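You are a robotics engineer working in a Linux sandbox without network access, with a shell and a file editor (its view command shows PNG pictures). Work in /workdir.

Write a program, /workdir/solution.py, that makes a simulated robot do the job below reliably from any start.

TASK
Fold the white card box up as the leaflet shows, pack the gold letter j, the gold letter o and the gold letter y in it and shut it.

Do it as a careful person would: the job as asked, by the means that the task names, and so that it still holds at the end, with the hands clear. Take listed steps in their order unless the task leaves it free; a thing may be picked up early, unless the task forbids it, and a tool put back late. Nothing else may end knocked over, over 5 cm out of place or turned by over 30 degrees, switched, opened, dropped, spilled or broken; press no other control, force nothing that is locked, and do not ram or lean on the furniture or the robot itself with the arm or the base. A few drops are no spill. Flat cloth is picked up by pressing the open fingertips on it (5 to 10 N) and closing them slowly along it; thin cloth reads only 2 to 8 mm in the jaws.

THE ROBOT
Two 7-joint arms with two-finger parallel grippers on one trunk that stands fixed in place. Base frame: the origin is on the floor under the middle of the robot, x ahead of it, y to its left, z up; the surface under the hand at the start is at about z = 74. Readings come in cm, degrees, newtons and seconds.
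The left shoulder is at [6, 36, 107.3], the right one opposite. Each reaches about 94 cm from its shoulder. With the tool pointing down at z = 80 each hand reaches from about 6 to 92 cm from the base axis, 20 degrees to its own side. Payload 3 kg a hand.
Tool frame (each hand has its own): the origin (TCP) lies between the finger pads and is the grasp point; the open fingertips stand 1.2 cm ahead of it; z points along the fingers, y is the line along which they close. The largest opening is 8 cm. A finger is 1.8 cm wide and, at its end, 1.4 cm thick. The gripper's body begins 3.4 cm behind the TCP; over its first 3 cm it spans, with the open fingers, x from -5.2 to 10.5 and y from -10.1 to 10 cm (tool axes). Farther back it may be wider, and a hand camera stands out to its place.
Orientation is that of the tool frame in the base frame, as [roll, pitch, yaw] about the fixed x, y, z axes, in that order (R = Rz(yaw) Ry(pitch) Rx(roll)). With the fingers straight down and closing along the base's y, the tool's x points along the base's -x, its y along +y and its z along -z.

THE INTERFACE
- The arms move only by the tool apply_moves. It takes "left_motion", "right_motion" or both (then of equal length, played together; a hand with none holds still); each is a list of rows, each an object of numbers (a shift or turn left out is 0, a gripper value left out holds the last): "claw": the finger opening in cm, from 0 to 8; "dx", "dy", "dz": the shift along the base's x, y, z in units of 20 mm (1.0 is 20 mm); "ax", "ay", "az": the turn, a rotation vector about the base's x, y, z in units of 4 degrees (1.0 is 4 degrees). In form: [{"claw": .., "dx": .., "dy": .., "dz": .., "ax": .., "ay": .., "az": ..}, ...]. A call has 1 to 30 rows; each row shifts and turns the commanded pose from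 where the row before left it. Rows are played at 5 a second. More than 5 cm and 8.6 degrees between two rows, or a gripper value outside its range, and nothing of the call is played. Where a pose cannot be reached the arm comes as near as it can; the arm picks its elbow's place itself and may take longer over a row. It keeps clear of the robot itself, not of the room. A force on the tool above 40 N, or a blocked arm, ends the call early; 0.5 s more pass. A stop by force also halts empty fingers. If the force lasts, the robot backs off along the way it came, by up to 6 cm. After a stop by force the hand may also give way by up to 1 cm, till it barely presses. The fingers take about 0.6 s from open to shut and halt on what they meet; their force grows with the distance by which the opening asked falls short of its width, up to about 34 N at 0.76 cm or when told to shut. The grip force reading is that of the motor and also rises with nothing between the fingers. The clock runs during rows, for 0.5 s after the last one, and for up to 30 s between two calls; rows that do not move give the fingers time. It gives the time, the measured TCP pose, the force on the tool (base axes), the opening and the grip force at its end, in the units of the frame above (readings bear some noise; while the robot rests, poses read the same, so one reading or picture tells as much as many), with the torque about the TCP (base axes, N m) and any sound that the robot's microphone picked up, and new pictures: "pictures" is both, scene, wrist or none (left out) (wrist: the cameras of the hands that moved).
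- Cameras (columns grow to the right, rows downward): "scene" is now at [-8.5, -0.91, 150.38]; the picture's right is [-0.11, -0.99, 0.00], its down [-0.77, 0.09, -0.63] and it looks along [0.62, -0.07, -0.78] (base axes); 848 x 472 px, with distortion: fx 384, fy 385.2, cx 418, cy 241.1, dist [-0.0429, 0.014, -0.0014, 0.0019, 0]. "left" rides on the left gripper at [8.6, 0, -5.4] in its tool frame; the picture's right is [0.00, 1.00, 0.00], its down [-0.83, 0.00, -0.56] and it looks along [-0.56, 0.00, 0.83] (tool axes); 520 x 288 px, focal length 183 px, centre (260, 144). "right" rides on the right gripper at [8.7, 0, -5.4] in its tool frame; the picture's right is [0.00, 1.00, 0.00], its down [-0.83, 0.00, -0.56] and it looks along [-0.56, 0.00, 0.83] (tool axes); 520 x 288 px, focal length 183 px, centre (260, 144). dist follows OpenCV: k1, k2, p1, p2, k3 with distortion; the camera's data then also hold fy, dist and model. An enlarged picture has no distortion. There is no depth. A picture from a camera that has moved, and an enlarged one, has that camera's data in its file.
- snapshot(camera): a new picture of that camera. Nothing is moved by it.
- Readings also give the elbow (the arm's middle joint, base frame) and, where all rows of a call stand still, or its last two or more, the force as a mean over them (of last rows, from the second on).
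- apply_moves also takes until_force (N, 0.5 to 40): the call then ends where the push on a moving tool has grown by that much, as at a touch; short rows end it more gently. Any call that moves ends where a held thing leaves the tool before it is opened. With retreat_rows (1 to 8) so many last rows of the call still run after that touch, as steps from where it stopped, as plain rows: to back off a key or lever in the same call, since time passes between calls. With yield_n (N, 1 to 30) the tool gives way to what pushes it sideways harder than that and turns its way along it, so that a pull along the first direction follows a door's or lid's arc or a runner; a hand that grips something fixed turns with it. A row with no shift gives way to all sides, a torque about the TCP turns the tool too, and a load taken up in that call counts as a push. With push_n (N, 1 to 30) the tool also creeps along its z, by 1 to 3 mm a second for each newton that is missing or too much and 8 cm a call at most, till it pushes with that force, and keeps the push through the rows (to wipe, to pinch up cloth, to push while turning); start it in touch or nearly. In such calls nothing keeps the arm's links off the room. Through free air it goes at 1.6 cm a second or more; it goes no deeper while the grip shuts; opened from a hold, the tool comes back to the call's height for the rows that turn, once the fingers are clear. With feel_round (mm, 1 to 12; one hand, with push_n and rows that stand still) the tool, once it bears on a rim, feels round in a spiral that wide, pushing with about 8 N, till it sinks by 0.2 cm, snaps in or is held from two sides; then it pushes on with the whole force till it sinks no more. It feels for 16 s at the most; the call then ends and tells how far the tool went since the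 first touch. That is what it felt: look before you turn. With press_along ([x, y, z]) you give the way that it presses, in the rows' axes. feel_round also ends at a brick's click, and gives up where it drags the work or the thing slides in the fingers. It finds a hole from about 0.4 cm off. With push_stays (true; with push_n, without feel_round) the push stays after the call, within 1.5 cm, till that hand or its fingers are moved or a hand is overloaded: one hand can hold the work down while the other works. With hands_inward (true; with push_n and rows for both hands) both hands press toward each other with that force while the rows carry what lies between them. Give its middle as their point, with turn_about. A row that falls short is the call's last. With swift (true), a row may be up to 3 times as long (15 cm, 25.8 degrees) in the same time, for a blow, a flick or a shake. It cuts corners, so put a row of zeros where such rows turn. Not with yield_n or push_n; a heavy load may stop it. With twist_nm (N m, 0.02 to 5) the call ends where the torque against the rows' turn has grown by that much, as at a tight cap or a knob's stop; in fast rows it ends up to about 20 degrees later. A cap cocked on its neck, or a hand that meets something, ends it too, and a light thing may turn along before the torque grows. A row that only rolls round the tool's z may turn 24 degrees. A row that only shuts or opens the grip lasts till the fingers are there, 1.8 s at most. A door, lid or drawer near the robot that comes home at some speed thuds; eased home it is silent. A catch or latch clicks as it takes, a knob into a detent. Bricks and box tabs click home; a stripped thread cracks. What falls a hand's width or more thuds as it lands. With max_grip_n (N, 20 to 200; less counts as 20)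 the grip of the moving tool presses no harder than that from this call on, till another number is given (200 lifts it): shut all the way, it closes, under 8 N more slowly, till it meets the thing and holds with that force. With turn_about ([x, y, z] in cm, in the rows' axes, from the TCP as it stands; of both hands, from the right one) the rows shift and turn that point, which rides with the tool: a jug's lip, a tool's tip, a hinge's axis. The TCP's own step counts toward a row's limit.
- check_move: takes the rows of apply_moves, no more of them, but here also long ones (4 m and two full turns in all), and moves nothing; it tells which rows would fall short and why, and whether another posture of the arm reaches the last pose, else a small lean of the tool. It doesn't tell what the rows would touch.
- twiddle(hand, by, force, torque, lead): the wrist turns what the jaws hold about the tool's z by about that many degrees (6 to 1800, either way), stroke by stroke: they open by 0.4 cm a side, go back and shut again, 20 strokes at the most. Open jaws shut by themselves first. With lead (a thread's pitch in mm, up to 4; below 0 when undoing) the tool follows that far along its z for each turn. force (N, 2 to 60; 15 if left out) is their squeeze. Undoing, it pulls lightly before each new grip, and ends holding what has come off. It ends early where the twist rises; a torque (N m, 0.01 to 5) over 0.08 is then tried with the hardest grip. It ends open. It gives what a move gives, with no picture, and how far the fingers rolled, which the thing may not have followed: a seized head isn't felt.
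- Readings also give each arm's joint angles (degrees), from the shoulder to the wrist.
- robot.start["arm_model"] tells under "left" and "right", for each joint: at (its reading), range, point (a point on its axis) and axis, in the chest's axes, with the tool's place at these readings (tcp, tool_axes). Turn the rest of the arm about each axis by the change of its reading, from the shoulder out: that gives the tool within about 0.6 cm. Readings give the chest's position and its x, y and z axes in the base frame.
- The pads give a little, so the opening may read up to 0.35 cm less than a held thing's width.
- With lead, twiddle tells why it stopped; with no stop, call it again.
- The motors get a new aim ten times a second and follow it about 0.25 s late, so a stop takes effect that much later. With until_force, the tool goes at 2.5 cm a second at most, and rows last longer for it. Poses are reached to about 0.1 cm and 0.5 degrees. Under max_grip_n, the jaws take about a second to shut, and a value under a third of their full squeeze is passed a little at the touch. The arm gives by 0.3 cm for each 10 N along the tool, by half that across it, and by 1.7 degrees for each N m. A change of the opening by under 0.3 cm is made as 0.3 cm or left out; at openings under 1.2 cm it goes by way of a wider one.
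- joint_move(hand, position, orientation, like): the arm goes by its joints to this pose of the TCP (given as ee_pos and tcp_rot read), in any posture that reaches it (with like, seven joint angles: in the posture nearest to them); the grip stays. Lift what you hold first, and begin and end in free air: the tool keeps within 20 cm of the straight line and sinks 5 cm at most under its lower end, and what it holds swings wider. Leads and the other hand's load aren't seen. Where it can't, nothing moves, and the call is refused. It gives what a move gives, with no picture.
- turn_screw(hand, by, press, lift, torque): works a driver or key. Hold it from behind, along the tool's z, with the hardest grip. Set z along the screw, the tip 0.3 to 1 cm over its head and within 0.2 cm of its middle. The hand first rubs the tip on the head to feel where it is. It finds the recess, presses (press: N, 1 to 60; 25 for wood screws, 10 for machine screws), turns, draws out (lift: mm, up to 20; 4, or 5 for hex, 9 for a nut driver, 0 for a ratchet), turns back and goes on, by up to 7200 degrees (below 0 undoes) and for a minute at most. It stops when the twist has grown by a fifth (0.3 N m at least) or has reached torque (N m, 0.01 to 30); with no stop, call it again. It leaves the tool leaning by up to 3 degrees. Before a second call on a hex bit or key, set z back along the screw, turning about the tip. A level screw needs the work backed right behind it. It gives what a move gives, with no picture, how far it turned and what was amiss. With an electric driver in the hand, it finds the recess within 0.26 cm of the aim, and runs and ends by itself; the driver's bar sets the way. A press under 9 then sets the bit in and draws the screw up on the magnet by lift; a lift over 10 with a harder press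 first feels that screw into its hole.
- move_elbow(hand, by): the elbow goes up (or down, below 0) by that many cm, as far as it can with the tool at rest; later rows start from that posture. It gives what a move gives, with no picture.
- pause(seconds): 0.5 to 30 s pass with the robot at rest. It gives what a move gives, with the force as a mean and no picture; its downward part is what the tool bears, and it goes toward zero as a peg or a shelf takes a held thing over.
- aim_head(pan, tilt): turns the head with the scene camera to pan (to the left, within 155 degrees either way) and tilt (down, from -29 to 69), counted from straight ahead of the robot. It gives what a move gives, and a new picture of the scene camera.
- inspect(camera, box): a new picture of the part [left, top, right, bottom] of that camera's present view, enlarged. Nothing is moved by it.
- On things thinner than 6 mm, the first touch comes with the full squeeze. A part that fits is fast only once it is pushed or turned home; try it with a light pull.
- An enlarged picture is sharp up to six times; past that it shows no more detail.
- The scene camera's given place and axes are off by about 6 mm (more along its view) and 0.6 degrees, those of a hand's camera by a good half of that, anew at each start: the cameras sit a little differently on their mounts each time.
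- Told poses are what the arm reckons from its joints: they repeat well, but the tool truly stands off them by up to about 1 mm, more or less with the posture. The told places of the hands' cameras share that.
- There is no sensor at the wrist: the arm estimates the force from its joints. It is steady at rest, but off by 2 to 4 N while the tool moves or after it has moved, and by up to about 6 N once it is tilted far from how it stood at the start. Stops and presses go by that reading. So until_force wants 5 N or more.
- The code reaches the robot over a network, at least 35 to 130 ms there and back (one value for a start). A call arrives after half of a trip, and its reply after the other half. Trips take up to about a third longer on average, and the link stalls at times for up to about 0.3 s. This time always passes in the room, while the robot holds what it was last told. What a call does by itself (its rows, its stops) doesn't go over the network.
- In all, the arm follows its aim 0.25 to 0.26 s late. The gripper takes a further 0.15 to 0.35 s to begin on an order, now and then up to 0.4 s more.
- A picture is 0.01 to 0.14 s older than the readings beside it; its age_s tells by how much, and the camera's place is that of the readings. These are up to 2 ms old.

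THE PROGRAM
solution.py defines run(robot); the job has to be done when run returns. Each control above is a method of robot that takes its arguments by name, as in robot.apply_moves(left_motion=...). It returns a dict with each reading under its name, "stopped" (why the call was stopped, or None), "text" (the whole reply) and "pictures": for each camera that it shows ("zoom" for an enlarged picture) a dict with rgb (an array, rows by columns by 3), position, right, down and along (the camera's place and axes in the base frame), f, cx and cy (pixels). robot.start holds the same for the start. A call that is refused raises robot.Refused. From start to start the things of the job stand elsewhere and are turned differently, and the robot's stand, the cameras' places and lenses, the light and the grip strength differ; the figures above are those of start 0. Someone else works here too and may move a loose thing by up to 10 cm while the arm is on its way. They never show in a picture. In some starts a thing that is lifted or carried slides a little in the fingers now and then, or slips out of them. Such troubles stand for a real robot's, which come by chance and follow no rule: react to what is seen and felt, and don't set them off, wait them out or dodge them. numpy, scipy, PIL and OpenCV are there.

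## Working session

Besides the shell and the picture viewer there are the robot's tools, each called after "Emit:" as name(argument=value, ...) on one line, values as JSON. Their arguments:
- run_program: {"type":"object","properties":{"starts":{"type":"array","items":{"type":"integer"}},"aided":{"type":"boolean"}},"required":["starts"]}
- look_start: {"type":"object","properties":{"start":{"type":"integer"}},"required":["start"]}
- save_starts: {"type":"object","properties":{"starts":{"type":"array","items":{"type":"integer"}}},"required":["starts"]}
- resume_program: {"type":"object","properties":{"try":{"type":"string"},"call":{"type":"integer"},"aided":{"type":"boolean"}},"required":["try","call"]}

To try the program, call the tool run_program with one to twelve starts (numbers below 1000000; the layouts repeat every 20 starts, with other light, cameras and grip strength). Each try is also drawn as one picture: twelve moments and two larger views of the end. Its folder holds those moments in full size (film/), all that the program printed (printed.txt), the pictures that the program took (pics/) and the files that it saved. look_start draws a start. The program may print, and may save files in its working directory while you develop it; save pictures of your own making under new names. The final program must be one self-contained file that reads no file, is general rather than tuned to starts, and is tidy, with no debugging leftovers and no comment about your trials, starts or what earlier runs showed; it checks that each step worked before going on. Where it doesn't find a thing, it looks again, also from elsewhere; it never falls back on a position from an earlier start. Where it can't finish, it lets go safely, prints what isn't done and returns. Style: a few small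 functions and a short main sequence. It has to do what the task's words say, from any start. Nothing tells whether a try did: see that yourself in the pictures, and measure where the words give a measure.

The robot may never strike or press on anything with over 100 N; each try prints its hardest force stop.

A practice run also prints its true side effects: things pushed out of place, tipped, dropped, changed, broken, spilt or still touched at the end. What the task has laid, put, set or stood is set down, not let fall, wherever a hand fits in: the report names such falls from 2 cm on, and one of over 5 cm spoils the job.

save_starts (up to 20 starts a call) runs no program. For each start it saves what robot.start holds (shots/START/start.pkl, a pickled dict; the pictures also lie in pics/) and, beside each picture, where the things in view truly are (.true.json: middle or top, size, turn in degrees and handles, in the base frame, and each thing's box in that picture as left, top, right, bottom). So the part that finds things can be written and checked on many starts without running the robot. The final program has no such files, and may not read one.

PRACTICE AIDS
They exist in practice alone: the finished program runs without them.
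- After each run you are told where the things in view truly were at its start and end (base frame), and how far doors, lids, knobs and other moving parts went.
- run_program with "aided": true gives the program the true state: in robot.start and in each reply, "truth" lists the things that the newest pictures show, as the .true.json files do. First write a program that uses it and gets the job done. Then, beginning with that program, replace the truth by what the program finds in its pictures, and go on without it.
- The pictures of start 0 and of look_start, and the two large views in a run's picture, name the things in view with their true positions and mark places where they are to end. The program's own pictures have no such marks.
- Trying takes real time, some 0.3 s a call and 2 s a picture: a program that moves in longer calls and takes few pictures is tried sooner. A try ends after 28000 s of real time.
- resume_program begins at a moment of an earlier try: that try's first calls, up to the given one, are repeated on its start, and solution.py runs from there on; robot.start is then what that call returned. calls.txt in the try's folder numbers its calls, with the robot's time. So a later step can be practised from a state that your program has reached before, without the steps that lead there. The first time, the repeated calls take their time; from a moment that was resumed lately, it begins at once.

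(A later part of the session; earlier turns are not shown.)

Emit:
run_program(starts=[92,96,85,87,88,91,97,99,90], aided=true)

```text
start 92: the program ran to its end; ended at 603 s after 256 calls; force stops 2, the hardest at 49 N; side effects: none; picture: runs/081_start92/film.png
truly, at the start (base frame, cm): white card box middle [43.1, -17.3, 75.3], turned -180.0 degrees; gold letter j middle [62.0, 9.6, 76.0], turned -70.0 degrees; white card box inside top [43.1, -17.5, 75.5], turned -180.0 degrees; gold letter o middle [52.8, 8.9, 76.0], turned -25.0 degrees; gold letter y middle [32.3, 12.4, 76.0], turned 42.0 degrees; box leaflet middle [69.6, -20.0, 88.5], turned -90.0 degrees; white card box left back ear middle [54.4, -28.1, 75.3], turned to 0.0 degrees (shut 90.0, open 0.0); white card box left side middle [54.4, -17.3, 75.3], turned to -0.0 degrees (shut 90.0, open 0.0); packing board middle [53.9, -20.0, 74.6], turned -90.0 degrees; white card box back wall middle [43.1, -28.1, 75.3], turned to -0.0 degrees (shut 90.0, open 0.0); white card box left lid wing middle [53.4, -38.8, 75.3], turned to 0.0 degrees (shut 90.0, open 0.0); red t-shirt middle [66.0, 32.5, 77.6], its own corners (two of the hem, then the upper outer ends) [[65.6, 40.4, 74.5], [66.4, 33.2, 74.5], [56.2, 27.6, 74.5], [73.7, 38.0, 74.5]], the middle of its top edge [63.7, 24.1, 74.9], 20% lying open; white card box left front ear middle [54.4, -6.6, 75.3], turned to -0.0 degrees (shut 90.0, open 0.0); shirt basket middle [65.1, 32.8, 78.0], turned -180.0 degrees; white card box lid middle [43.1, -38.4, 75.3], turned to 0.0 degrees (shut 90.0, open 0.0); white card box front wall middle [43.1, -6.5, 75.3], turned to -0.0 degrees (shut 90.0, open 0.0)
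truly, at the end (base frame, cm): white card box middle [43.1, -14.4, 75.3], turned -161.0 degrees; gold letter j middle [62.1, 9.5, 76.0], turned -70.0 degrees; white card box inside top [43.2, -14.6, 75.5], turned -161.0 degrees; gold letter o middle [52.8, 8.8, 76.0], turned -25.0 degrees; gold letter y middle [32.3, 12.4, 76.0], turned 42.0 degrees; white card box inner wall middle [40.4, -6.2, 80.9], turned to 73.0 degrees (shut 90.0, open 0.0); white card box wall top middle [39.5, -3.8, 80.0], turned to 39.7 degrees (shut 90.0, open 0.0); white card box right front ear middle [30.1, -7.5, 77.6], turned to -8.8 degrees (shut 90.0, open 0.0); white card box front wall middle [40.0, -5.2, 77.5], turned to 54.5 degrees (shut 90.0, open 0.0); white card box right side middle [33.9, -17.5, 77.8], turned to 65.5 degrees (shut 90.0, open 0.0); white card box left front ear middle [46.2, -5.0, 78.3], turned to 87.4 degrees (shut 90.0, open 0.0); white card box lid flap middle [51.7, -39.9, 88.3], turned to -1.1 degrees (shut 90.0, open 0.0); white card box right back ear middle [38.9, -24.1, 79.0], turned to 88.7 degrees (shut 90.0, open 0.0); white card box left side middle [51.6, -11.6, 78.0], turned to 84.7 degrees (shut 90.0, open 0.0); white card box left back ear middle [51.3, -19.9, 78.3], turned to 90.6 degrees (shut 90.0, open 0.0); white card box back wall middle [46.4, -24.2, 76.9], turned to 35.3 degrees (shut 90.0, open 0.0)
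truly, parts that move: white card box left back ear turns from 90 (shut) to 0 (open) degrees: 0 at the start, -16.4 to 157 on the way, 90.6 at the end; white card box left side turns from 90 (shut) to 0 (open) degrees: -0 at the start, -0.1 to 143.6 on the way, 84.7 at the end; white card box back wall turns from 90 (shut) to 0 (open) degrees: -0 at the start, -2 to 35.8 on the way, 35.3 at the end; white card box left lid wing turns from 90 (shut) to 0 (open) degrees: 0 at the start, 0 to 102.7 on the way, 54.3 at the end; white card box left front ear turns from 90 (shut) to 0 (open) degrees: -0 at the start, -16.2 to 150.1 on the way, 87.4 at the end; white card box lid turns from 90 (shut) to 0 (open) degrees: 0 at the start, -5.4 to 10.7 on the way, -0.7 at the end; white card box front wall turns from 90 (shut) to 0 (open) degrees: -0 at the start, -0 to 90.7 on the way, 54.5 at the end; white card box right back ear turns from 90 (shut) to 0 (open) degrees: 0 at the start, -25.4 to 153.7 on the way, 88.7 at the end
Not finished: stopped in row 14 (left hand): the force on the tool passed its limit at 49

start 96: the program ran to its end; ended at 1150 s after 464 calls; force stops 4, the hardest at 44 N; side effects: gold letter y was let fall 2 cm into its place; picture: runs/081_start96/film.png
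truly, at the start (base frame, cm): white card box middle [67.6, -10.0, 75.3], turned 180.0 degrees; gold letter j middle [79.8, 16.3, 76.0], turned -40.0 degrees; white card box inside top [67.6, -10.2, 75.5], turned 180.0 degrees; gold letter o middle [70.6, 13.9, 76.0], turned -45.0 degrees; gold letter y middle [54.7, 11.4, 76.0], turned -55.0 degrees; white card box right lid wing middle [57.2, -31.4, 75.3], turned to 0.0 degrees (shut 90.0, open 0.0); white card box right back ear middle [56.2, -20.7, 75.3], turned to 0.0 degrees (shut 90.0, open 0.0); white card box lid middle [67.5, -31.1, 75.3], turned to 0.0 degrees (shut 90.0, open 0.0); white card box back wall middle [67.5, -20.8, 75.3], turned to -0.0 degrees (shut 90.0, open 0.0); white card box inner wall middle [67.7, 6.8, 75.3], turned to -0.0 degrees (shut 90.0, open 0.0); white card box right front ear middle [56.4, 0.8, 75.3], turned to -0.0 degrees (shut 90.0, open 0.0); white card box lid flap middle [67.4, -40.9, 75.3], turned to 0.0 degrees (shut 90.0, open 0.0); white card box right side middle [56.3, -9.9, 75.3], turned to -0.0 degrees (shut 90.0, open 0.0); white card box wall top middle [67.7, 3.8, 75.3], turned to -0.0 degrees (shut 90.0, open 0.0); white card box front wall middle [67.7, 0.8, 75.3], turned to -0.0 degrees (shut 90.0, open 0.0); white card box left lid wing middle [77.7, -31.5, 75.3], turned to 0.0 degrees (shut 90.0, open 0.0)
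truly, at the end (base frame, cm): white card box middle [68.3, -3.5, 75.3], turned 173.0 degrees; gold letter j middle [67.1, 0.7, 76.3], turned -98.0 degrees; white card box inside top [68.3, -3.7, 75.5], turned 173.0 degrees; gold letter o middle [66.7, -6.0, 76.3], turned -109.0 degrees; gold letter y middle [72.4, -2.9, 76.3], turned 179.0 degrees; white card box lid flap middle [66.1, -20.6, 94.6], turned to 63.7 degrees (shut 90.0, open 0.0); white card box wall top middle [69.3, 4.3, 80.7], turned to 81.2 degrees (shut 90.0, open 0.0); white card box lid middle [66.4, -18.6, 86.0], turned to 19.3 degrees (shut 90.0, open 0.0); white card box right lid wing middle [58.3, -15.9, 87.2], turned to 84.8 degrees (shut 90.0, open 0.0); white card box left lid wing middle [75.2, -18.1, 87.2], turned to 76.0 degrees (shut 90.0, open 0.0); white card box front wall middle [69.3, 4.6, 78.0], turned to 89.5 degrees (shut 90.0, open 0.0); white card box inner wall middle [69.2, 3.9, 78.1], turned to 97.9 degrees (shut 90.0, open 0.0); white card box right side middle [59.7, -2.4, 78.0], turned to 88.8 degrees (shut 90.0, open 0.0); white card box left side middle [76.9, -4.6, 78.0], turned to 88.7 degrees (shut 90.0, open 0.0); white card box right back ear middle [61.6, -10.4, 78.1], turned to 93.2 degrees (shut 90.0, open 0.0); white card box left back ear middle [73.0, -12.0, 78.1], turned to 89.7 degrees (shut 90.0, open 0.0)
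truly, parts that move: white card box right lid wing turns from 90 (shut) to 0 (open) degrees: 0 at the start, 0 to 145.4 on the way, 84.8 at the end; white card box right back ear turns from 90 (shut) to 0 (open) degrees: 0 at the start, -14.8 to 160.2 on the way, 93.2 at the end; white card box lid turns from 90 (shut) to 0 (open) degrees: 0 at the start, -2.8 to 39.1 on the way, 19.3 at the end; white card box back wall turns from 90 (shut) to 0 (open) degrees: -0 at the start, -2.3 to 91.1 on the way, 44.9 at the end; white card box inner wall turns from 90 (shut) to 0 (open) degrees: -0 at the start, -3.4 to 106.9 on the way, 97.9 at the end; white card box right front ear turns from 90 (shut) to 0 (open) degrees: -0 at the start, -14.5 to 153.8 on the way, 89.6 at the end; white card box lid flap turns from 90 (shut) to 0 (open) degrees: 0 at the start, -9.4 to 115.2 on the way, 63.7 at the end; white card box right side turns from 90 (shut) to 0 (open) degrees: -0 at the start, -2.9 to 143.1 on the way, 88.8 at the end
Not finished: could not shut lid

start 85: the program ran to its end; ended at 877 s after 358 calls; force stops 0; side effects: none; picture: runs/081_start85/film.png
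truly, at the start (base frame, cm): white card box middle [53.5, -14.8, 75.3], turned 180.0 degrees; gold letter j middle [71.7, 13.8, 76.0], turned 172.0 degrees; white card box inside top [53.5, -14.9, 75.5], turned 180.0 degrees; gold letter o middle [53.9, 11.8, 76.0], turned -94.0 degrees; gold letter y middle [43.8, 10.7, 76.0], turned 97.0 degrees; white card box back wall middle [53.4, -25.6, 75.3], turned to -0.0 degrees (shut 90.0, open 0.0); white card box left back ear middle [64.7, -25.6, 75.3], turned to 0.0 degrees (shut 90.0, open 0.0); packing board middle [64.2, -17.5, 74.6], turned -90.0 degrees; white card box left side middle [64.8, -14.8, 75.3], turned to -0.0 degrees (shut 90.0, open 0.0); box leaflet middle [79.9, -17.6, 88.5], turned -90.0 degrees; white card box lid middle [53.3, -35.9, 75.3], turned to 0.0 degrees (shut 90.0, open 0.0); white card box left lid wing middle [63.5, -36.3, 75.3], turned to 0.0 degrees (shut 90.0, open 0.0); white card box right back ear middle [42.1, -25.4, 75.3], turned to 0.0 degrees (shut 90.0, open 0.0); white card box right side middle [42.1, -14.7, 75.3], turned to -0.0 degrees (shut 90.0, open 0.0); white card box front wall middle [53.5, -3.9, 75.3], turned to -0.0 degrees (shut 90.0, open 0.0); white card box left front ear middle [64.8, -4.1, 75.3], turned to -0.0 degrees (shut 90.0, open 0.0)
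truly, at the end (base frame, cm): white card box wall top middle [50.2, -8.3, 80.7], turned to 81.7 degrees (shut 90.0, open 0.0); white card box front wall middle [50.2, -7.9, 78.0], turned to 89.5 degrees (shut 90.0, open 0.0); white card box inner wall middle [50.2, -8.7, 78.1], turned to 97.4 degrees (shut 90.0, open 0.0); white card box lid flap middle [50.3, -9.1, 77.8], turned to 85.1 degrees (shut 90.0, open 0.0); white card box lid middle [50.6, -16.8, 80.3], turned to 94.7 degrees (shut 90.0, open 0.0); white card box right lid wing middle [42.4, -17.0, 78.3], turned to 88.1 degrees (shut 90.0, open 0.0); white card box right side middle [41.9, -16.5, 78.0], turned to 89.7 degrees (shut 90.0, open 0.0); white card box left side middle [59.2, -15.7, 78.0], turned to 89.8 degrees (shut 90.0, open 0.0); white card box back wall middle [51.0, -24.4, 78.0], turned to 87.8 degrees (shut 90.0, open 0.0); packing board middle [64.3, -17.6, 74.6], turned -90.0 degrees; box leaflet middle [79.9, -17.7, 88.5], turned -90.0 degrees
truly, parts that move: white card box back wall turns from 90 (shut) to 0 (open) degrees: -0 at the start, -2.5 to 90.5 on the way, 87.8 at the end; white card box left back ear turns from 90 (shut) to 0 (open) degrees: 0 at the start, -20.7 to 156.1 on the way, 89.5 at the end; white card box left side turns from 90 (shut) to 0 (open) degrees: -0 at the start, -0 to 145.3 on the way, 89.8 at the end; white card box lid turns from 90 (shut) to 0 (open) degrees: 0 at the start, -2.8 to 94.7 on the way, 94.7 at the end; white card box left lid wing turns from 90 (shut) to 0 (open) degrees: 0 at the start, 0 to 151.3 on the way, 88.5 at the end; white card box right back ear turns from 90 (shut) to 0 (open) degrees: 0 at the start, -20.5 to 156.2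 on the way, 89.8 at the end; white card box right side turns from 90 (shut) to 0 (open) degrees: -0 at the start, -0.5 to 145.2 on the way, 89.7 at the end; white card box front wall turns from 90 (shut) to 0 (open) degrees: -0 at the start, -0.1 to 90.5 on the way, 89.5 at the end

start 87: the program ran to its end; ended at 895 s after 358 calls; force stops 0; side effects: none; picture: runs/081_start87/film.png
truly, at the start (base frame, cm): white card box middle [53.1, -7.3, 75.3], turned -180.0 degrees; gold letter j middle [71.1, 23.0, 76.0], turned 23.0 degrees; white card box inside top [53.1, -7.5, 75.5], turned -180.0 degrees; gold letter o middle [60.6, 16.5, 76.0], turned -51.0 degrees; gold letter y middle [39.5, 17.7, 76.0], turned -178.0 degrees; white card box back wall middle [53.1, -18.1, 75.3], turned to -0.0 degrees (shut 90.0, open 0.0); white card box left back ear middle [64.4, -18.1, 75.3], turned to 0.0 degrees (shut 90.0, open 0.0); white card box lid middle [53.1, -28.4, 75.3], turned to 0.0 degrees (shut 90.0, open 0.0); white card box left lid wing middle [63.4, -28.8, 75.3], turned to 0.0 degrees (shut 90.0, open 0.0); packing board middle [63.9, -10.0, 74.6], turned -90.0 degrees; white card box left side middle [64.4, -7.3, 75.3], turned to -0.0 degrees (shut 90.0, open 0.0); white card box right back ear middle [41.8, -18.1, 75.3], turned to 0.0 degrees (shut 90.0, open 0.0); box leaflet middle [79.6, -10.0, 88.5], turned -90.0 degrees; white card box right lid wing middle [42.9, -28.8, 75.3], turned to 0.0 degrees (shut 90.0, open 0.0); white card box right side middle [41.8, -7.3, 75.3], turned to -0.0 degrees (shut 90.0, open 0.0); white card box lid flap middle [53.1, -38.3, 75.3], turned to 0.0 degrees (shut 90.0, open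 0.0)
truly, at the end (base frame, cm): white card box wall top middle [50.4, -1.0, 80.7], turned to 84.3 degrees (shut 90.0, open 0.0); white card box front wall middle [50.3, -0.7, 78.0], turned to 89.5 degrees (shut 90.0, open 0.0); white card box inner wall middle [50.4, -1.4, 78.1], turned to 94.9 degrees (shut 90.0, open 0.0); white card box lid flap middle [50.4, -1.9, 77.8], turned to 85.3 degrees (shut 90.0, open 0.0); white card box lid middle [50.9, -9.6, 80.3], turned to 94.5 degrees (shut 90.0, open 0.0); white card box right side middle [42.2, -9.4, 78.0], turned to 89.7 degrees (shut 90.0, open 0.0); white card box left side middle [59.5, -8.3, 78.0], turned to 90.0 degrees (shut 90.0, open 0.0); white card box back wall middle [51.4, -17.1, 78.0], turned to 88.0 degrees (shut 90.0, open 0.0); packing board middle [63.9, -10.0, 74.6], turned -90.0 degrees; box leaflet middle [79.6, -10.0, 88.5], turned -90.0 degrees
truly, parts that move: white card box back wall turns from 90 (shut) to 0 (open) degrees: -0 at the start, -2.4 to 90.5 on the way, 88 at the end; white card box left back ear turns from 90 (shut) to 0 (open) degrees: 0 at the start, -20.7 to 155.1 on the way, 89.5 at the end; white card box lid turns from 90 (shut) to 0 (open) degrees: 0 at the start, -2.9 to 94.5 on the way, 94.5 at the end; white card box left lid wing turns from 90 (shut) to 0 (open) degrees: 0 at the start, 0 to 148.9 on the way, 88.1 at the end; white card box left side turns from 90 (shut) to 0 (open) degrees: -0 at the start, -0 to 145.3 on the way, 90 at the end; white card box right back ear turns from 90 (shut) to 0 (open) degrees: 0 at the start, -21.8 to 158.6 on the way, 90 at the end; white card box right lid wing turns from 90 (shut) to 0 (open) degrees: 0 at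 the start, 0 to 149.9 on the way, 88.1 at the end; white card box right side turns from 90 (shut) to 0 (open) degrees: -0 at the start, -0.5 to 145.7 on the way, 89.7 at the end

start 88: the program ran to its end; ended at 1077 s after 426 calls; force stops 3, the hardest at 44 N; side effects: none; picture: runs/081_start88/film.png
truly, at the start (base frame, cm): white card box middle [60.2, -9.3, 75.3], turned -178.0 degrees; gold letter j middle [78.1, 20.3, 76.0], turned -164.0 degrees; white card box inside top [60.2, -9.5, 75.5], turned -178.0 degrees; gold letter o middle [59.6, 17.2, 76.0], turned -92.0 degrees; gold letter y middle [70.4, 16.5, 76.0], turned 7.0 degrees; white card box lid middle [60.8, -30.4, 75.3], turned to 0.0 degrees (shut 90.0, open 0.0); white card box back wall middle [60.5, -20.1, 75.3], turned to -0.0 degrees (shut 90.0, open 0.0); white card box left lid wing middle [71.1, -30.4, 75.3], turned to 0.0 degrees (shut 90.0, open 0.0); white card box right lid wing middle [50.6, -31.1, 75.3], turned to 0.0 degrees (shut 90.0, open 0.0); white card box left back ear middle [71.8, -19.7, 75.3], turned to 0.0 degrees (shut 90.0, open 0.0); white card box lid flap middle [61.2, -40.3, 75.3], turned to 0.0 degrees (shut 90.0, open 0.0); white card box right back ear middle [49.2, -20.4, 75.3], turned to 0.0 degrees (shut 90.0, open 0.0); white card box inner wall middle [59.6, 7.4, 75.3], turned to -0.0 degrees (shut 90.0, open 0.0); white card box wall top middle [59.7, 4.5, 75.3], turned to -0.0 degrees (shut 90.0, open 0.0); white card box right front ear middle [48.5, 1.1, 75.3], turned to -0.0 degrees (shut 90.0, open 0.0); packing board middle [71.0, -11.6, 74.6], turned -88.0 degrees
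truly, at the end (base frame, cm): white card box middle [57.6, 5.6, 75.3], turned -175.0 degrees; gold letter j middle [55.3, 10.1, 76.3], turned -86.0 degrees; white card box inside top [57.7, 5.5, 75.5], turned -175.0 degrees; gold letter o middle [57.0, 3.3, 76.3], turned 94.0 degrees; gold letter y middle [61.8, 6.3, 76.3], turned 2.0 degrees; white card box lid flap middle [59.0, -11.7, 94.5], turned to 64.7 degrees (shut 90.0, open 0.0); white card box lid middle [58.9, -9.6, 86.0], turned to 18.9 degrees (shut 90.0, open 0.0); white card box left lid wing middle [67.3, -7.3, 87.1], turned to 79.1 degrees (shut 90.0, open 0.0); white card box wall top middle [57.0, 13.5, 80.7], turned to 87.8 degrees (shut 90.0, open 0.0); white card box right lid wing middle [50.5, -8.6, 87.2], turned to 87.9 degrees (shut 90.0, open 0.0); white card box front wall middle [57.0, 13.8, 78.0], turned to 89.5 degrees (shut 90.0, open 0.0); white card box inner wall middle [57.0, 13.1, 78.1], turned to 91.4 degrees (shut 90.0, open 0.0); white card box left side middle [66.3, 6.3, 78.0], turned to 89.1 degrees (shut 90.0, open 0.0); white card box right side middle [49.0, 4.9, 78.0], turned to 89.2 degrees (shut 90.0, open 0.0); white card box back wall middle [58.5, -4.4, 77.2], turned to 44.8 degrees (shut 90.0, open 0.0); white card box left back ear middle [64.0, -1.7, 78.0], turned to 90.2 degrees (shut 90.0, open 0.0)
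truly, parts that move: white card box lid turns from 90 (shut) to 0 (open) degrees: 0 at the start, -2.9 to 39.1 on the way, 18.9 at the end; white card box back wall turns from 90 (shut) to 0 (open) degrees: -0 at the start, -2.3 to 91.1 on the way, 44.8 at the end; white card box left lid wing turns from 90 (shut) to 0 (open) degrees: 0 at the start, 0 to 143.9 on the way, 79.1 at the end; white card box right lid wing turns from 90 (shut) to 0 (open) degrees: 0 at the start, 0 to 150 on the way, 87.9 at the end; white card box left back ear turns from 90 (shut) to 0 (open) degrees: 0 at the start, -16.4 to 155.1 on the way, 90.2 at the end; white card box lid flap turns from 90 (shut) to 0 (open) degrees: 0 at the start, -9.8 to 115.8 on the way, 64.7 at the end; white card box right back ear turns from 90 (shut) to 0 (open) degrees: 0 at the start, -19.5 to 159.3 on the way, 92.7 at the end; white card box inner wall turns from 90 (shut) to 0 (open) degrees: -0 at the start, -3.2 to 103.8 on the way, 91.4 at the end
Not finished: could not shut lid

start 91: the program ran to its end; ended at 853 s after 350 calls; force stops 0; side effects: none; picture: runs/081_start91/film.png
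truly, at the start (base frame, cm): white card box middle [54.5, -9.1, 75.3], turned -176.0 degrees; gold letter j middle [65.1, 21.3, 76.0], turned -134.0 degrees; white card box inside top [54.5, -9.2, 75.5], turned -176.0 degrees; gold letter o middle [51.9, 18.8, 76.0], turned 61.0 degrees; gold letter y middle [39.6, 16.2, 76.0], turned -136.0 degrees; white card box right side middle [43.2, -9.9, 75.3], turned to -0.0 degrees (shut 90.0, open 0.0); white card box back wall middle [55.3, -19.9, 75.3], turned to -0.0 degrees (shut 90.0, open 0.0); white card box right back ear middle [44.0, -20.6, 75.3], turned to 0.0 degrees (shut 90.0, open 0.0); white card box front wall middle [53.7, 1.7, 75.3], turned to -0.0 degrees (shut 90.0, open 0.0); white card box left side middle [65.8, -8.3, 75.3], turned to -0.0 degrees (shut 90.0, open 0.0); white card box right front ear middle [42.5, 0.8, 75.3], turned to -0.0 degrees (shut 90.0, open 0.0); packing board middle [65.5, -11.0, 74.6], turned -86.0 degrees; red t-shirt middle [71.0, 42.5, 77.6], its own corners (two of the hem, then the upper outer ends) [[70.6, 50.4, 74.5], [71.4, 43.2, 74.5], [61.2, 37.6, 74.5], [78.7, 48.0, 74.5]], the middle of its top edge [68.7, 34.1, 74.9], 20% lying open; white card box left back ear middle [66.6, -19.0, 75.3], turned to 0.0 degrees (shut 90.0, open 0.0); white card box wall top middle [53.5, 4.7, 75.3], turned to -0.0 degrees (shut 90.0, open 0.0); shirt basket middle [70.1, 42.8, 78.0], turned 180.0 degrees
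truly, at the end (base frame, cm): white card box wall top middle [49.9, -3.6, 80.7], turned to 80.5 degrees (shut 90.0, open 0.0); white card box front wall middle [49.8, -3.3, 78.0], turned to 89.5 degrees (shut 90.0, open 0.0); white card box inner wall middle [49.9, -4.0, 78.1], turned to 98.7 degrees (shut 90.0, open 0.0); white card box lid flap middle [50.0, -4.5, 77.8], turned to 85.1 degrees (shut 90.0, open 0.0); white card box lid middle [51.2, -12.1, 80.3], turned to 94.7 degrees (shut 90.0, open 0.0); white card box right side middle [42.5, -12.7, 78.0], turned to 89.7 degrees (shut 90.0, open 0.0); white card box left side middle [59.6, -10.1, 78.0], turned to 90.3 degrees (shut 90.0, open 0.0); white card box back wall middle [52.3, -19.6, 78.0], turned to 87.8 degrees (shut 90.0, open 0.0); packing board middle [65.5, -11.0, 74.6], turned -86.0 degrees; box leaflet middle [81.2, -9.9, 88.5], turned -86.0 degrees
truly, parts that move: white card box right side turns from 90 (shut) to 0 (open) degrees: -0 at the start, -2.2 to 144.6 on the way, 89.7 at the end; white card box back wall turns from 90 (shut) to 0 (open) degrees: -0 at the start, -2.4 to 90.6 on the way, 87.8 at the end; white card box right back ear turns from 90 (shut) to 0 (open) degrees: 0 at the start, -19 to 158 on the way, 89.7 at the end; white card box front wall turns from 90 (shut) to 0 (open) degrees: -0 at the start, -0.3 to 90.5 on the way, 89.5 at the end; white card box left side turns from 90 (shut) to 0 (open) degrees: -0 at the start, -0 to 144.5 on the way, 90.3 at the end; white card box right front ear turns from 90 (shut) to 0 (open) degrees: -0 at the start, -18.7 to 152.4 on the way, 89.6 at the end; white card box left back ear turns from 90 (shut) to 0 (open) degrees: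 0 at the start, -18.7 to 155.8 on the way, 89.5 at the end; white card box wall top turns from 90 (shut) to 0 (open) degrees: -0 at the start, -0.5 to 97.9 on the way, 80.5 at the end

start 97: the program ran to its end; ended at 952 s after 393 calls; force stops 4, the hardest at 43 N; side effects: none; picture: runs/081_start97/film.png
truly, at the start (base frame, cm): white card box middle [58.6, -14.7, 75.3], turned -179.0 degrees; gold letter j middle [76.6, 9.9, 76.0], turned 142.0 degrees; white card box inside top [58.6, -14.9, 75.5], turned -179.0 degrees; gold letter o middle [64.4, 10.3, 76.0], turned -59.0 degrees; gold letter y middle [54.2, 9.5, 76.0], turned 116.0 degrees; white card box back wall middle [58.8, -25.5, 75.3], turned to -0.0 degrees (shut 90.0, open 0.0); white card box right back ear middle [47.5, -25.7, 75.3], turned to 0.0 degrees (shut 90.0, open 0.0); white card box lid middle [59.1, -35.8, 75.3], turned to 0.0 degrees (shut 90.0, open 0.0); white card box right side middle [47.3, -15.0, 75.3], turned to -0.0 degrees (shut 90.0, open 0.0); white card box right lid wing middle [48.9, -36.4, 75.3], turned to 0.0 degrees (shut 90.0, open 0.0); white card box left back ear middle [70.1, -25.2, 75.3], turned to 0.0 degrees (shut 90.0, open 0.0); white card box inner wall middle [58.2, 2.0, 75.3], turned to -0.0 degrees (shut 90.0, open 0.0); packing board middle [69.5, -17.1, 74.6], turned -89.0 degrees; white card box left lid wing middle [69.3, -35.9, 75.3], turned to 0.0 degrees (shut 90.0, open 0.0); white card box left side middle [69.9, -14.4, 75.3], turned to -0.0 degrees (shut 90.0, open 0.0); white card box wall top middle [58.3, -0.9, 75.3], turned to -0.0 degrees (shut 90.0, open 0.0)
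truly, at the end (base frame, cm): white card box middle [55.9, -10.0, 75.3], turned -176.0 degrees; gold letter j middle [53.7, -5.9, 76.3], turned 90.0 degrees; white card box inside top [56.0, -10.1, 75.5], turned -176.0 degrees; gold letter o middle [55.1, -13.0, 76.3], turned 90.0 degrees; gold letter y middle [60.6, -9.6, 76.3], turned -177.0 degrees; white card box lid flap middle [57.0, -27.1, 94.6], turned to 63.4 degrees (shut 90.0, open 0.0); white card box wall top middle [55.5, -2.1, 80.7], turned to 82.2 degrees (shut 90.0, open 0.0); white card box lid middle [56.9, -25.2, 86.0], turned to 19.2 degrees (shut 90.0, open 0.0); white card box right lid wing middle [48.5, -24.0, 87.2], turned to 86.2 degrees (shut 90.0, open 0.0); white card box left lid wing middle [65.4, -23.0, 87.2], turned to 77.9 degrees (shut 90.0, open 0.0); white card box front wall middle [55.4, -1.8, 78.0], turned to 89.5 degrees (shut 90.0, open 0.0); white card box inner wall middle [55.5, -2.5, 78.1], turned to 96.9 degrees (shut 90.0, open 0.0); white card box right side middle [47.3, -10.5, 78.0], turned to 88.9 degrees (shut 90.0, open 0.0); white card box left side middle [64.6, -9.4, 78.0], turned to 88.8 degrees (shut 90.0, open 0.0); white card box right back ear middle [50.7, -18.1, 78.1], turned to 89.7 degrees (shut 90.0, open 0.0); white card box left back ear middle [62.2, -17.3, 78.1], turned to 90.9 degrees (shut 90.0, open 0.0)
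truly, parts that move: white card box back wall turns from 90 (shut) to 0 (open) degrees: -0 at the start, -2.4 to 91.1 on the way, 45 at the end; white card box right back ear turns from 90 (shut) to 0 (open) degrees: 0 at the start, -16.3 to 154.1 on the way, 89.7 at the end; white card box lid turns from 90 (shut) to 0 (open) degrees: 0 at the start, -1 to 39 on the way, 19.2 at the end; white card box right side turns from 90 (shut) to 0 (open) degrees: -0 at the start, -1.4 to 143.5 on the way, 88.9 at the end; white card box right lid wing turns from 90 (shut) to 0 (open) degrees: 0 at the start, 0 to 147.7 on the way, 86.2 at the end; white card box left back ear turns from 90 (shut) to 0 (open) degrees: 0 at the start, -19.4 to 156.3 on the way, 90.9 at the end; white card box inner wall turns from 90 (shut) to 0 (open) degrees: -0 at the start, -6.8 to 107.4 on the way, 96.9 at the end; white card box left lid wing turns from 90 (shut) to 0 (open) degrees: 0 at the start, 0 to 146.6 on the way, 77.9 at the end
Not finished: could not shut lid

start 99: the program ran to its end; ended at 882 s after 351 calls; force stops 0; side effects: none; picture: runs/081_start99/film.png
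truly, at the start (base frame, cm): white card box middle [56.1, -10.0, 75.3], turned -177.0 degrees; gold letter j middle [68.1, 19.1, 76.0], turned 115.0 degrees; white card box inside top [56.1, -10.1, 75.5], turned -177.0 degrees; gold letter o middle [56.8, 18.8, 76.0], turned 25.0 degrees; gold letter y middle [48.4, 17.7, 76.0], turned -143.0 degrees; white card box back wall middle [56.8, -20.8, 75.3], turned to -0.0 degrees (shut 90.0, open 0.0); white card box lid middle [57.4, -31.0, 75.3], turned to 0.0 degrees (shut 90.0, open 0.0); white card box left back ear middle [68.1, -20.0, 75.3], turned to 0.0 degrees (shut 90.0, open 0.0); white card box left lid wing middle [67.6, -30.8, 75.3], turned to 0.0 degrees (shut 90.0, open 0.0); white card box right back ear middle [45.5, -21.4, 75.3], turned to 0.0 degrees (shut 90.0, open 0.0); packing board middle [67.1, -12.0, 74.6], turned -87.0 degrees; white card box right lid wing middle [47.2, -32.0, 75.3], turned to 0.0 degrees (shut 90.0, open 0.0); white card box left side middle [67.4, -9.3, 75.3], turned to -0.0 degrees (shut 90.0, open 0.0); box leaflet middle [82.7, -11.0, 88.5], turned -87.0 degrees; white card box lid flap middle [58.0, -40.9, 75.3], turned to 0.0 degrees (shut 90.0, open 0.0); white card box right side middle [44.8, -10.6, 75.3], turned to -0.0 degrees (shut 90.0, open 0.0)
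truly, at the end (base frame, cm): white card box wall top middle [52.5, -3.9, 80.7], turned to 81.5 degrees (shut 90.0, open 0.0); white card box front wall middle [52.4, -3.6, 78.0], turned to 89.5 degrees (shut 90.0, open 0.0); white card box inner wall middle [52.5, -4.3, 78.1], turned to 97.7 degrees (shut 90.0, open 0.0); white card box lid flap middle [52.5, -4.7, 77.8], turned to 85.3 degrees (shut 90.0, open 0.0); white card box lid middle [53.1, -12.4, 80.3], turned to 94.5 degrees (shut 90.0, open 0.0); white card box left side middle [61.6, -11.1, 78.0], turned to 90.3 degrees (shut 90.0, open 0.0); white card box right side middle [44.4, -12.4, 78.0], turned to 89.7 degrees (shut 90.0, open 0.0); white card box back wall middle [53.6, -20.0, 78.0], turned to 88.0 degrees (shut 90.0, open 0.0); packing board middle [67.1, -12.0, 74.6], turned -87.0 degrees; box leaflet middle [82.8, -11.1, 88.5], turned -87.0 degrees
truly, parts that move: white card box back wall turns from 90 (shut) to 0 (open) degrees: -0 at the start, -2.5 to 90.5 on the way, 88 at the end; white card box lid turns from 90 (shut) to 0 (open) degrees: 0 at the start, -2.8 to 94.5 on the way, 94.5 at the end; white card box left back ear turns from 90 (shut) to 0 (open) degrees: 0 at the start, -19.6 to 154.3 on the way, 89.5 at the end; white card box left lid wing turns from 90 (shut) to 0 (open) degrees: 0 at the start, 0 to 149.3 on the way, 88.1 at the end; white card box right back ear turns from 90 (shut) to 0 (open) degrees: 0 at the start, -15.6 to 157.1 on the way, 90 at the end; white card box right lid wing turns from 90 (shut) to 0 (open) degrees: 0 at the start, 0 to 145.9 on the way, 88.1 at the end; white card box left side turns from 90 (shut) to 0 (open) degrees: -0 at the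 start, -0 to 144.9 on the way, 90.3 at the end; white card box lid flap turns from 90 (shut) to 0 (open) degrees: 0 at the start, -10.9 to 115.1 on the way, 85.3 at the end

start 90: the program ran to its end; ended at 911 s after 354 calls; force stops 0; side effects: none; picture: runs/081_start90/film.png
truly, at the start (base frame, cm): white card box middle [68.0, -19.8, 75.3], turned -174.0 degrees; gold letter j middle [82.9, 12.5, 76.0], turned -110.0 degrees; white card box inside top [68.0, -19.9, 75.5], turned -174.0 degrees; gold letter o middle [67.8, 4.3, 76.0], turned 161.0 degrees; gold letter y middle [51.9, 0.1, 76.0], turned -76.0 degrees; white card box right back ear middle [57.9, -31.7, 75.3], turned to 0.0 degrees (shut 90.0, open 0.0); white card box right lid wing middle [60.1, -42.2, 75.3], turned to 0.0 degrees (shut 90.0, open 0.0); white card box right side middle [56.7, -21.0, 75.3], turned to -0.0 degrees (shut 90.0, open 0.0); white card box back wall middle [69.1, -30.5, 75.3], turned to -0.0 degrees (shut 90.0, open 0.0); white card box lid middle [70.2, -40.8, 75.3], turned to 0.0 degrees (shut 90.0, open 0.0); white card box inner wall middle [66.1, -3.1, 75.3], turned to -0.0 degrees (shut 90.0, open 0.0); white card box wall top middle [66.5, -6.0, 75.3], turned to -0.0 degrees (shut 90.0, open 0.0); white card box right front ear middle [55.6, -10.3, 75.3], turned to -0.0 degrees (shut 90.0, open 0.0); red t-shirt middle [86.0, 32.5, 77.6], its own corners (two of the hem, then the upper outer ends) [[85.6, 40.4, 74.5], [86.4, 33.2, 74.5], [76.2, 27.6, 74.5], [93.7, 38.0, 74.5]], the middle of its top edge [83.7, 24.1, 74.9], 20% lying open; white card box lid flap middle [71.3, -50.6, 75.3], turned to 0.0 degrees (shut 90.0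, open 0.0); shirt basket middle [85.1, 32.8, 78.0], turned -180.0 degrees
truly, at the end (base frame, cm): white card box wall top middle [61.1, -9.3, 80.7], turned to 81.2 degrees (shut 90.0, open 0.0); white card box front wall middle [61.2, -8.9, 78.0], turned to 89.5 degrees (shut 90.0, open 0.0); white card box inner wall middle [61.0, -9.6, 78.1], turned to 97.9 degrees (shut 90.0, open 0.0); white card box right side middle [51.3, -15.6, 78.0], turned to 89.7 degrees (shut 90.0, open 0.0); white card box right lid wing middle [51.6, -16.1, 78.3], turned to 88.1 degrees (shut 90.0, open 0.0); white card box lid middle [59.7, -17.7, 80.3], turned to 94.7 degrees (shut 90.0, open 0.0); white card box back wall middle [58.4, -25.2, 78.0], turned to 87.8 degrees (shut 90.0, open 0.0); white card box left side middle [68.3, -18.4, 78.0], turned to 90.4 degrees (shut 90.0, open 0.0); packing board middle [79.1, -21.3, 74.6], turned -84.0 degrees
truly, parts that move: white card box right back ear turns from 90 (shut) to 0 (open) degrees: 0 at the start, -16.8 to 159.2 on the way, 89.8 at the end; white card box right lid wing turns from 90 (shut) to 0 (open) degrees: 0 at the start, 0 to 147.8 on the way, 88.1 at the end; white card box right side turns from 90 (shut) to 0 (open) degrees: -0 at the start, -0.9 to 143.8 on the way, 89.7 at the end; white card box back wall turns from 90 (shut) to 0 (open) degrees: -0 at the start, -2.2 to 90.6 on the way, 87.8 at the end; white card box lid turns from 90 (shut) to 0 (open) degrees: 0 at the start, -2.8 to 94.7 on the way, 94.7 at the end; white card box inner wall turns from 90 (shut) to 0 (open) degrees: -0 at the start, -4.3 to 107.1 on the way, 97.9 at the end; white card box wall top turns from 90 (shut) to 0 (open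) degrees: -0 at the start, -0.4 to 98.1 on the way, 81.2 at the end; white card box right front ear turns from 90 (shut) to 0 (open) degrees: -0 at the start, -16.6 to 148.6 on the way, 89.6 at the end
```

```bash
cd /workdir; python3 dev/log.py 081 | sed -E 's/<[0-9]+ (fold_flap|crease_wi|raise_fol|raise_fro|look|shut_lid)( (back|flap|front):[-0-9/]+| search [-0-9.,]+)+>//g' | cut -c1-1500
```

```text
== 85: surv z75.17 look 26 26 85 85 87 91 86 91 -0/30/4 44/30/3  90/81/98C 36/-0 36/-0/54 look 37/-2/54 look 37/-2/64  -0/-0/89 -0/-0/87 <269 crease_wi rF20@crease_wing:865> 0/-0  j:23,29 j:y-99 {While packing the letter j: the fingers missed it} j:None j:15,28 j:15,28 j:y-41 j:-1.9,3.6 grip 4.93/7.3 o:5,28 o:y-12 {While packing the letter o: it slipped out of the fingers} o:None grip 3.49/6.7 o:3,27 o:3,27 o:y-189 o:-1.8,-4.2 grip 3.43/8.1 y:-6,27 y:y-177 y:4.6,-0.7 p 1.14/4.8 29/-0 88/95 
== 87: surv z75.17 look 23 27 85 85 88 92 89 90 0/28/7 40/32/2 <146 raise_fro lF23@raise_front_wall:681> 90/88/92C 36/-0 36/-1/55 look 36/-2/54 look 14/-1/64  -0/-0/87  -0/-0/88  0/12  j:22,31 j:y-69 j:-2.1,3.3 p 1.16/3.4 o:12,25 o:y-51 {While packing the letter o: it slipped out of the fingers} o:None grip 4.45/18.4 o:4,25 o:4,25 o:y-138 o:-1.3,-3.9 grip 3.5/6.2 y:-10,27 y:-10,27 y:4.6,-0.2 grip 1.09/4.1 14/12  88/94 
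== 88: surv z75.13 look 26 27 85 84 89 93 88 90 -0/30/4 44/29/4  90/80/99C look 36/-0 36/-2/55 36/-1/55 13/-2/65 -0/-0/84 -0/-0/88 <266 crease_wi rF21@crease_wing:865> 0/7  j:22,30 j:y-75 {While packing the letter j: the hand met something on its way down} j:None j:22,25 j:22,25 j:y-81(ERR0.3) {While packing the letter j: the hand met something on its way down} j:None j:22,25 j:22,25 j:y-81 j:-2.1,3.2 grip 1.15/7.0 o:3,28 o:y-9 o:-1.0,-3.9 p 3.5/6.7 y:14,27 y:y-87 {While packing the letter y: it slipped out of the fingers} y:None p 0.96/33.7 y:14,27 y:14,27 y:y-18 y:4.2,-0.2(ERR0.3) grip 4.99/8.0 25/7 {While trying to shut lid: STOP limit at 44 N} {356 t887 shut_lid a-109 back=43 lid=17 mv 0.2,2.5,0 err 0.01 -2.93 -0.7 back:51/43 lid:54/17 wF:88/82 swing_lid_over:903 stopped in row 26 (right hand): the force on the tool passed i search -14.8,16.6,-4} 44/18(mv -0.2,14.2,1)  {While trying to shut lid: STOP limit at 42 N} 44/18(mv 0.2,1.9,1) <401 shut_lid front:101/90 swing_lid_over:903 stopped in row 25 (right hand): the force on the tool passed i search 0.3,1.0,-1> {While trying to shut lid: STOP limit at 43 N} 45/19(mv 0.1,1.5,1) <422 shut_lid front:102/90 swing_lid_over:903 stopped in row 25 (right hand): the force on the tool passed i search 0.4,0.8,0> {Not finished: could not shut lid}
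== 90: surv z75.22 look 26 <32 lift_side [park:489 l would meet the other arm 1.6/0.0]> 27 84 84 86 93 87 89 0/29/5 43/32/3  90/84/95 <173 lock_fron C [lock_front_wall:711 l would meet the other arm 1.6/0.0]> look  36/-0 38/-2/54 38/-0/54 look 13/-1/65 0/-0/88 0/-0/87 29/-0 j:18,33 j:y-9 j:-2.1,3.5 grip 1.1/3.9 o:5,22 o:y-99 o:-1.1,-3.7 grip 3.59/8.5 y:-10,16(ERR0.4) y:y-159 y:4.2,-0.3 grip 1.1/4.1 29/-0 88/95 
== 91: surv z75.16 look 17 27 26 85 85 89 92 88 91 -0/32/2 42/39/-0 90/83/96 <188 lock_fron k_front_wall:705 click, click> 36/3 36/1/54 36/2/54 10/3/64 -0/0/88 -0/0/89 <279 crease_wi rF20@crease_wing:865> 0/4  j:19,30 j:y-164 j:-2.4,2.8 grip 5.07/5.4 o:14,26 o:y-33 o:-1.4,-3.9 grip 3.51/6.2 y:-7,29 y:y-237 y:4.7,-0.4 grip 1.17/3.6 27/4 88/95 
== 92: surv z75.15(ERR 0.26,0.01,-0.2) look 13(ERR 0.29,-0.04,-0.3) 27(ERR 0.27,-0.01,-0.2) 26(ERR 0.32,0.07,0.0) 86(ERR 0.28,-0.05,-0.2) <78 stand_sid eNb:0/-10 rF21@stand_side:618> 84(ERR 0.28,-0.09,0.3) {While trying to fold ear: STOP limit at 44 N} -10(ERR 0.28,-0.15,-0.3) <98 fold_ear eNf:93/-10 hold_side:635 stopped in row 3 (right hand): the force on the tool passed it> 90(ERR 0.26,0.03,-0.6) <113 fold_ear eNf:95/-10> 87(ERR 0.31,0.02,-0.6) <125 fold_ear eNf:95/-10> 91 <137 fold_ear eNf:95/-10> -0/9/27 <153 lift_inne eNf:96/-10> 44/12/22(ERR 0.33,-0.07,-0.6) <166 raise_fro sN:87/71 eNf:93/-12> 90/79/100 <191 lock_fron sN:85/59 eNf:93/-8 lF25@lock_front_wall:707 k_front_wall:707 click, click> -2/2(ERR 0.29,-0.17,-0.1) <208 raise_lid back:35/-2 sN:87/55 eNf:93/-4> -2/-0/54 <221 fold_wing back:36/-2 sN:87/56 eNf:93/-4> look(ERR 0.31,-0.15,-0.1) <231 look sN:87/56 eNf:92/-4> 36/-1/54(mv -0.2,4.9,1)(ERR 0.27,0.50,-0.5) <251 fold_wing front:84/54 sN:85/65 eNf:92/-9 search -0.6,1.9,-1> {Not finished: STOP limit at 49 N}
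== 96: surv z75.23 look 12 28 28 84 84 90 93 87 90 -0/31/4 43/30/4  90/79/100C look 36/-0 36/-2/55 36/-1/54 36/-1/64  -0/-0/83  -0/-0/85  11/13  11/13(mv -0.2,-0.8,-1)  j:10,30 j:y-126 j:-1.8,3.3 p 1.12/3.9 o:2,26 o:y-123 {While packing the letter o: it slipped out of the fingers} o:None grip 3.28/31.9 o:1,24 o:1,24 o:y-33 o:-1.4,-3.8 p 4.79/6.8 y:-14,22 y:y-63 {While packing the letter y: it slipped out of the fingers} y:None grip 4.97/7.3 [y_letter:1104 l is stretched 1.2/2.0] y:-1,16 y:-1,16 y:y-66 {While packing the letter y: it slipped out of the fingers} y:None grip 5.0/11.2 [ry_letter:1104 l is stretched 1.0/2.0] y:-1,16 y:-1,16 y:y-135 {While packing the letter y: it slipped out of the fingers} y:None p 1.12/3.9 [ry_letter:1104 l is stretched 1.3/2.0] y:1,17 y:1,17 y:y-27 y:3.9,0.5 grip 4.93/7.3 [carry_letter:1104 l is stretched 1.1/6.0] [carry_letter:1108 l is stretched 1.7/2.0] [set_down:1115 l is stretched 0.6/0.0] 21/13  {While trying to shut lid: STOP limit at 43 N} 42/18(mv 0.4,3.0,-0) <404 shut_lid lid:33/18 flap:89/64 swing_lid_over:903 stopped in row 29 (right hand): the force on the tool passed i search -0.4,0.9,2> {While trying to shut lid: STOP limit at 44 N} 44/19(mv 0.4,2.8,-0) <425 shut_lid lid:42/19 flap:91/64 swing_lid_over:903 stopped in row 29 (right hand): the force on the tool passed i search -0.4,0.7,3> {While trying to shut lid: STOP limit at 42 N} 45/19(mv 0.4,1.9,0) <443 shut_lid flap:83/64 swing_lid_over:903 stopped in row 28 (right hand): th
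== 97: surv z75.17 look 16 27 26 84 85 88 90 86 91 0/34/-1 45/33/1 90/80/99 <183 lock_fron k_front_wall:707 click, click> 35/3 35/1/54 35/2/54 9/4/64 -0/1/86 -0/1/86 <275 crease_wi rF20@crease_wing:865> 0/6  j:23,26 j:y-62 j:-1.9,3.7 grip 5.02/6.0 o:11,27 o:y-147 o:-1.1,-3.7(ERR0.3) grip 3.42/7.4 y:0,27 y:y-156 y:4.6,-0.3 grip 1.13/4.0 25/6 {While trying to shut lid: STOP limit at 40 N} 43/17(mv 0.1,2.1,-0) <339 shut_lid front:100/90 swing_lid_over:903 stopped in row 26 (right hand): the force on the tool passed i search 0.6,-0.1,2> {While trying to shut lid: STOP limit at 42 N} 44/18(mv 0.3,2.1,-0) <357 shut_lid front:101/90 swing_lid_over:903 stopped in row 26 (right hand): the force on the tool passed i search 0.4,0.0,2> {While trying to shut lid: STOP limit at 43 N} 45/19(mv 0.2,1.6,-0) <375 shut_lid front:100/90 swing_lid_over:903 stopped in row 26 (right hand): the force on the tool passed i search 0.6,0.4,1> {While trying to shut lid: STOP limit at 43 N} 45/19(mv 0.2,1.6,1) <389 shut_lid front:101/90 swing_lid_over:903 stopped in row 26 (right hand): the force on the tool passed i> {Not finished: could not shut lid}
== 99: surv z75.18 look 9 27 27 84 85 87 92 85 90 0/30/4 43/31/4 90/80/99 <179 lock_fron k_front_wall:707 click, click> 36/-0 <196 raise_lid sN:78/89> 36/-2/55 <209 fold_wing sN:78/89> 38/-0/55 <225 fold_wing sN:78/89 eNf:80/90> 38/-1/65 <239 fold_flap back:12/38 sN:78/89 eNf:80/90> -0/-0/88 <255 crease_wi sN:79/89 eNf:80/90> -0/-0/86 <271 crease_wi sN:78/89 eNf:80/90> 0/1 <285 raise_fol back:28/0 sN:77/89 eNf:80/90> j:17,30 j:y-156 {While packing the letter j: the fingers missed it} j:None j:21,24 j:21,24 j:y-86 j:-1.8,4.0 grip 4.94/5.0 o:6,30 o:y-69 o:-1.7,-3.8 grip 3.46/6.9 y:-2,30 y:y-57 y:4.5,-0.3 p 1.06/4.8 30/1 <327 look sN:77/89 eNf:79/90> 88/94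 <351 shut_lid flap:67/85 sN:79/90 search 0.0,0.7,-0>
```

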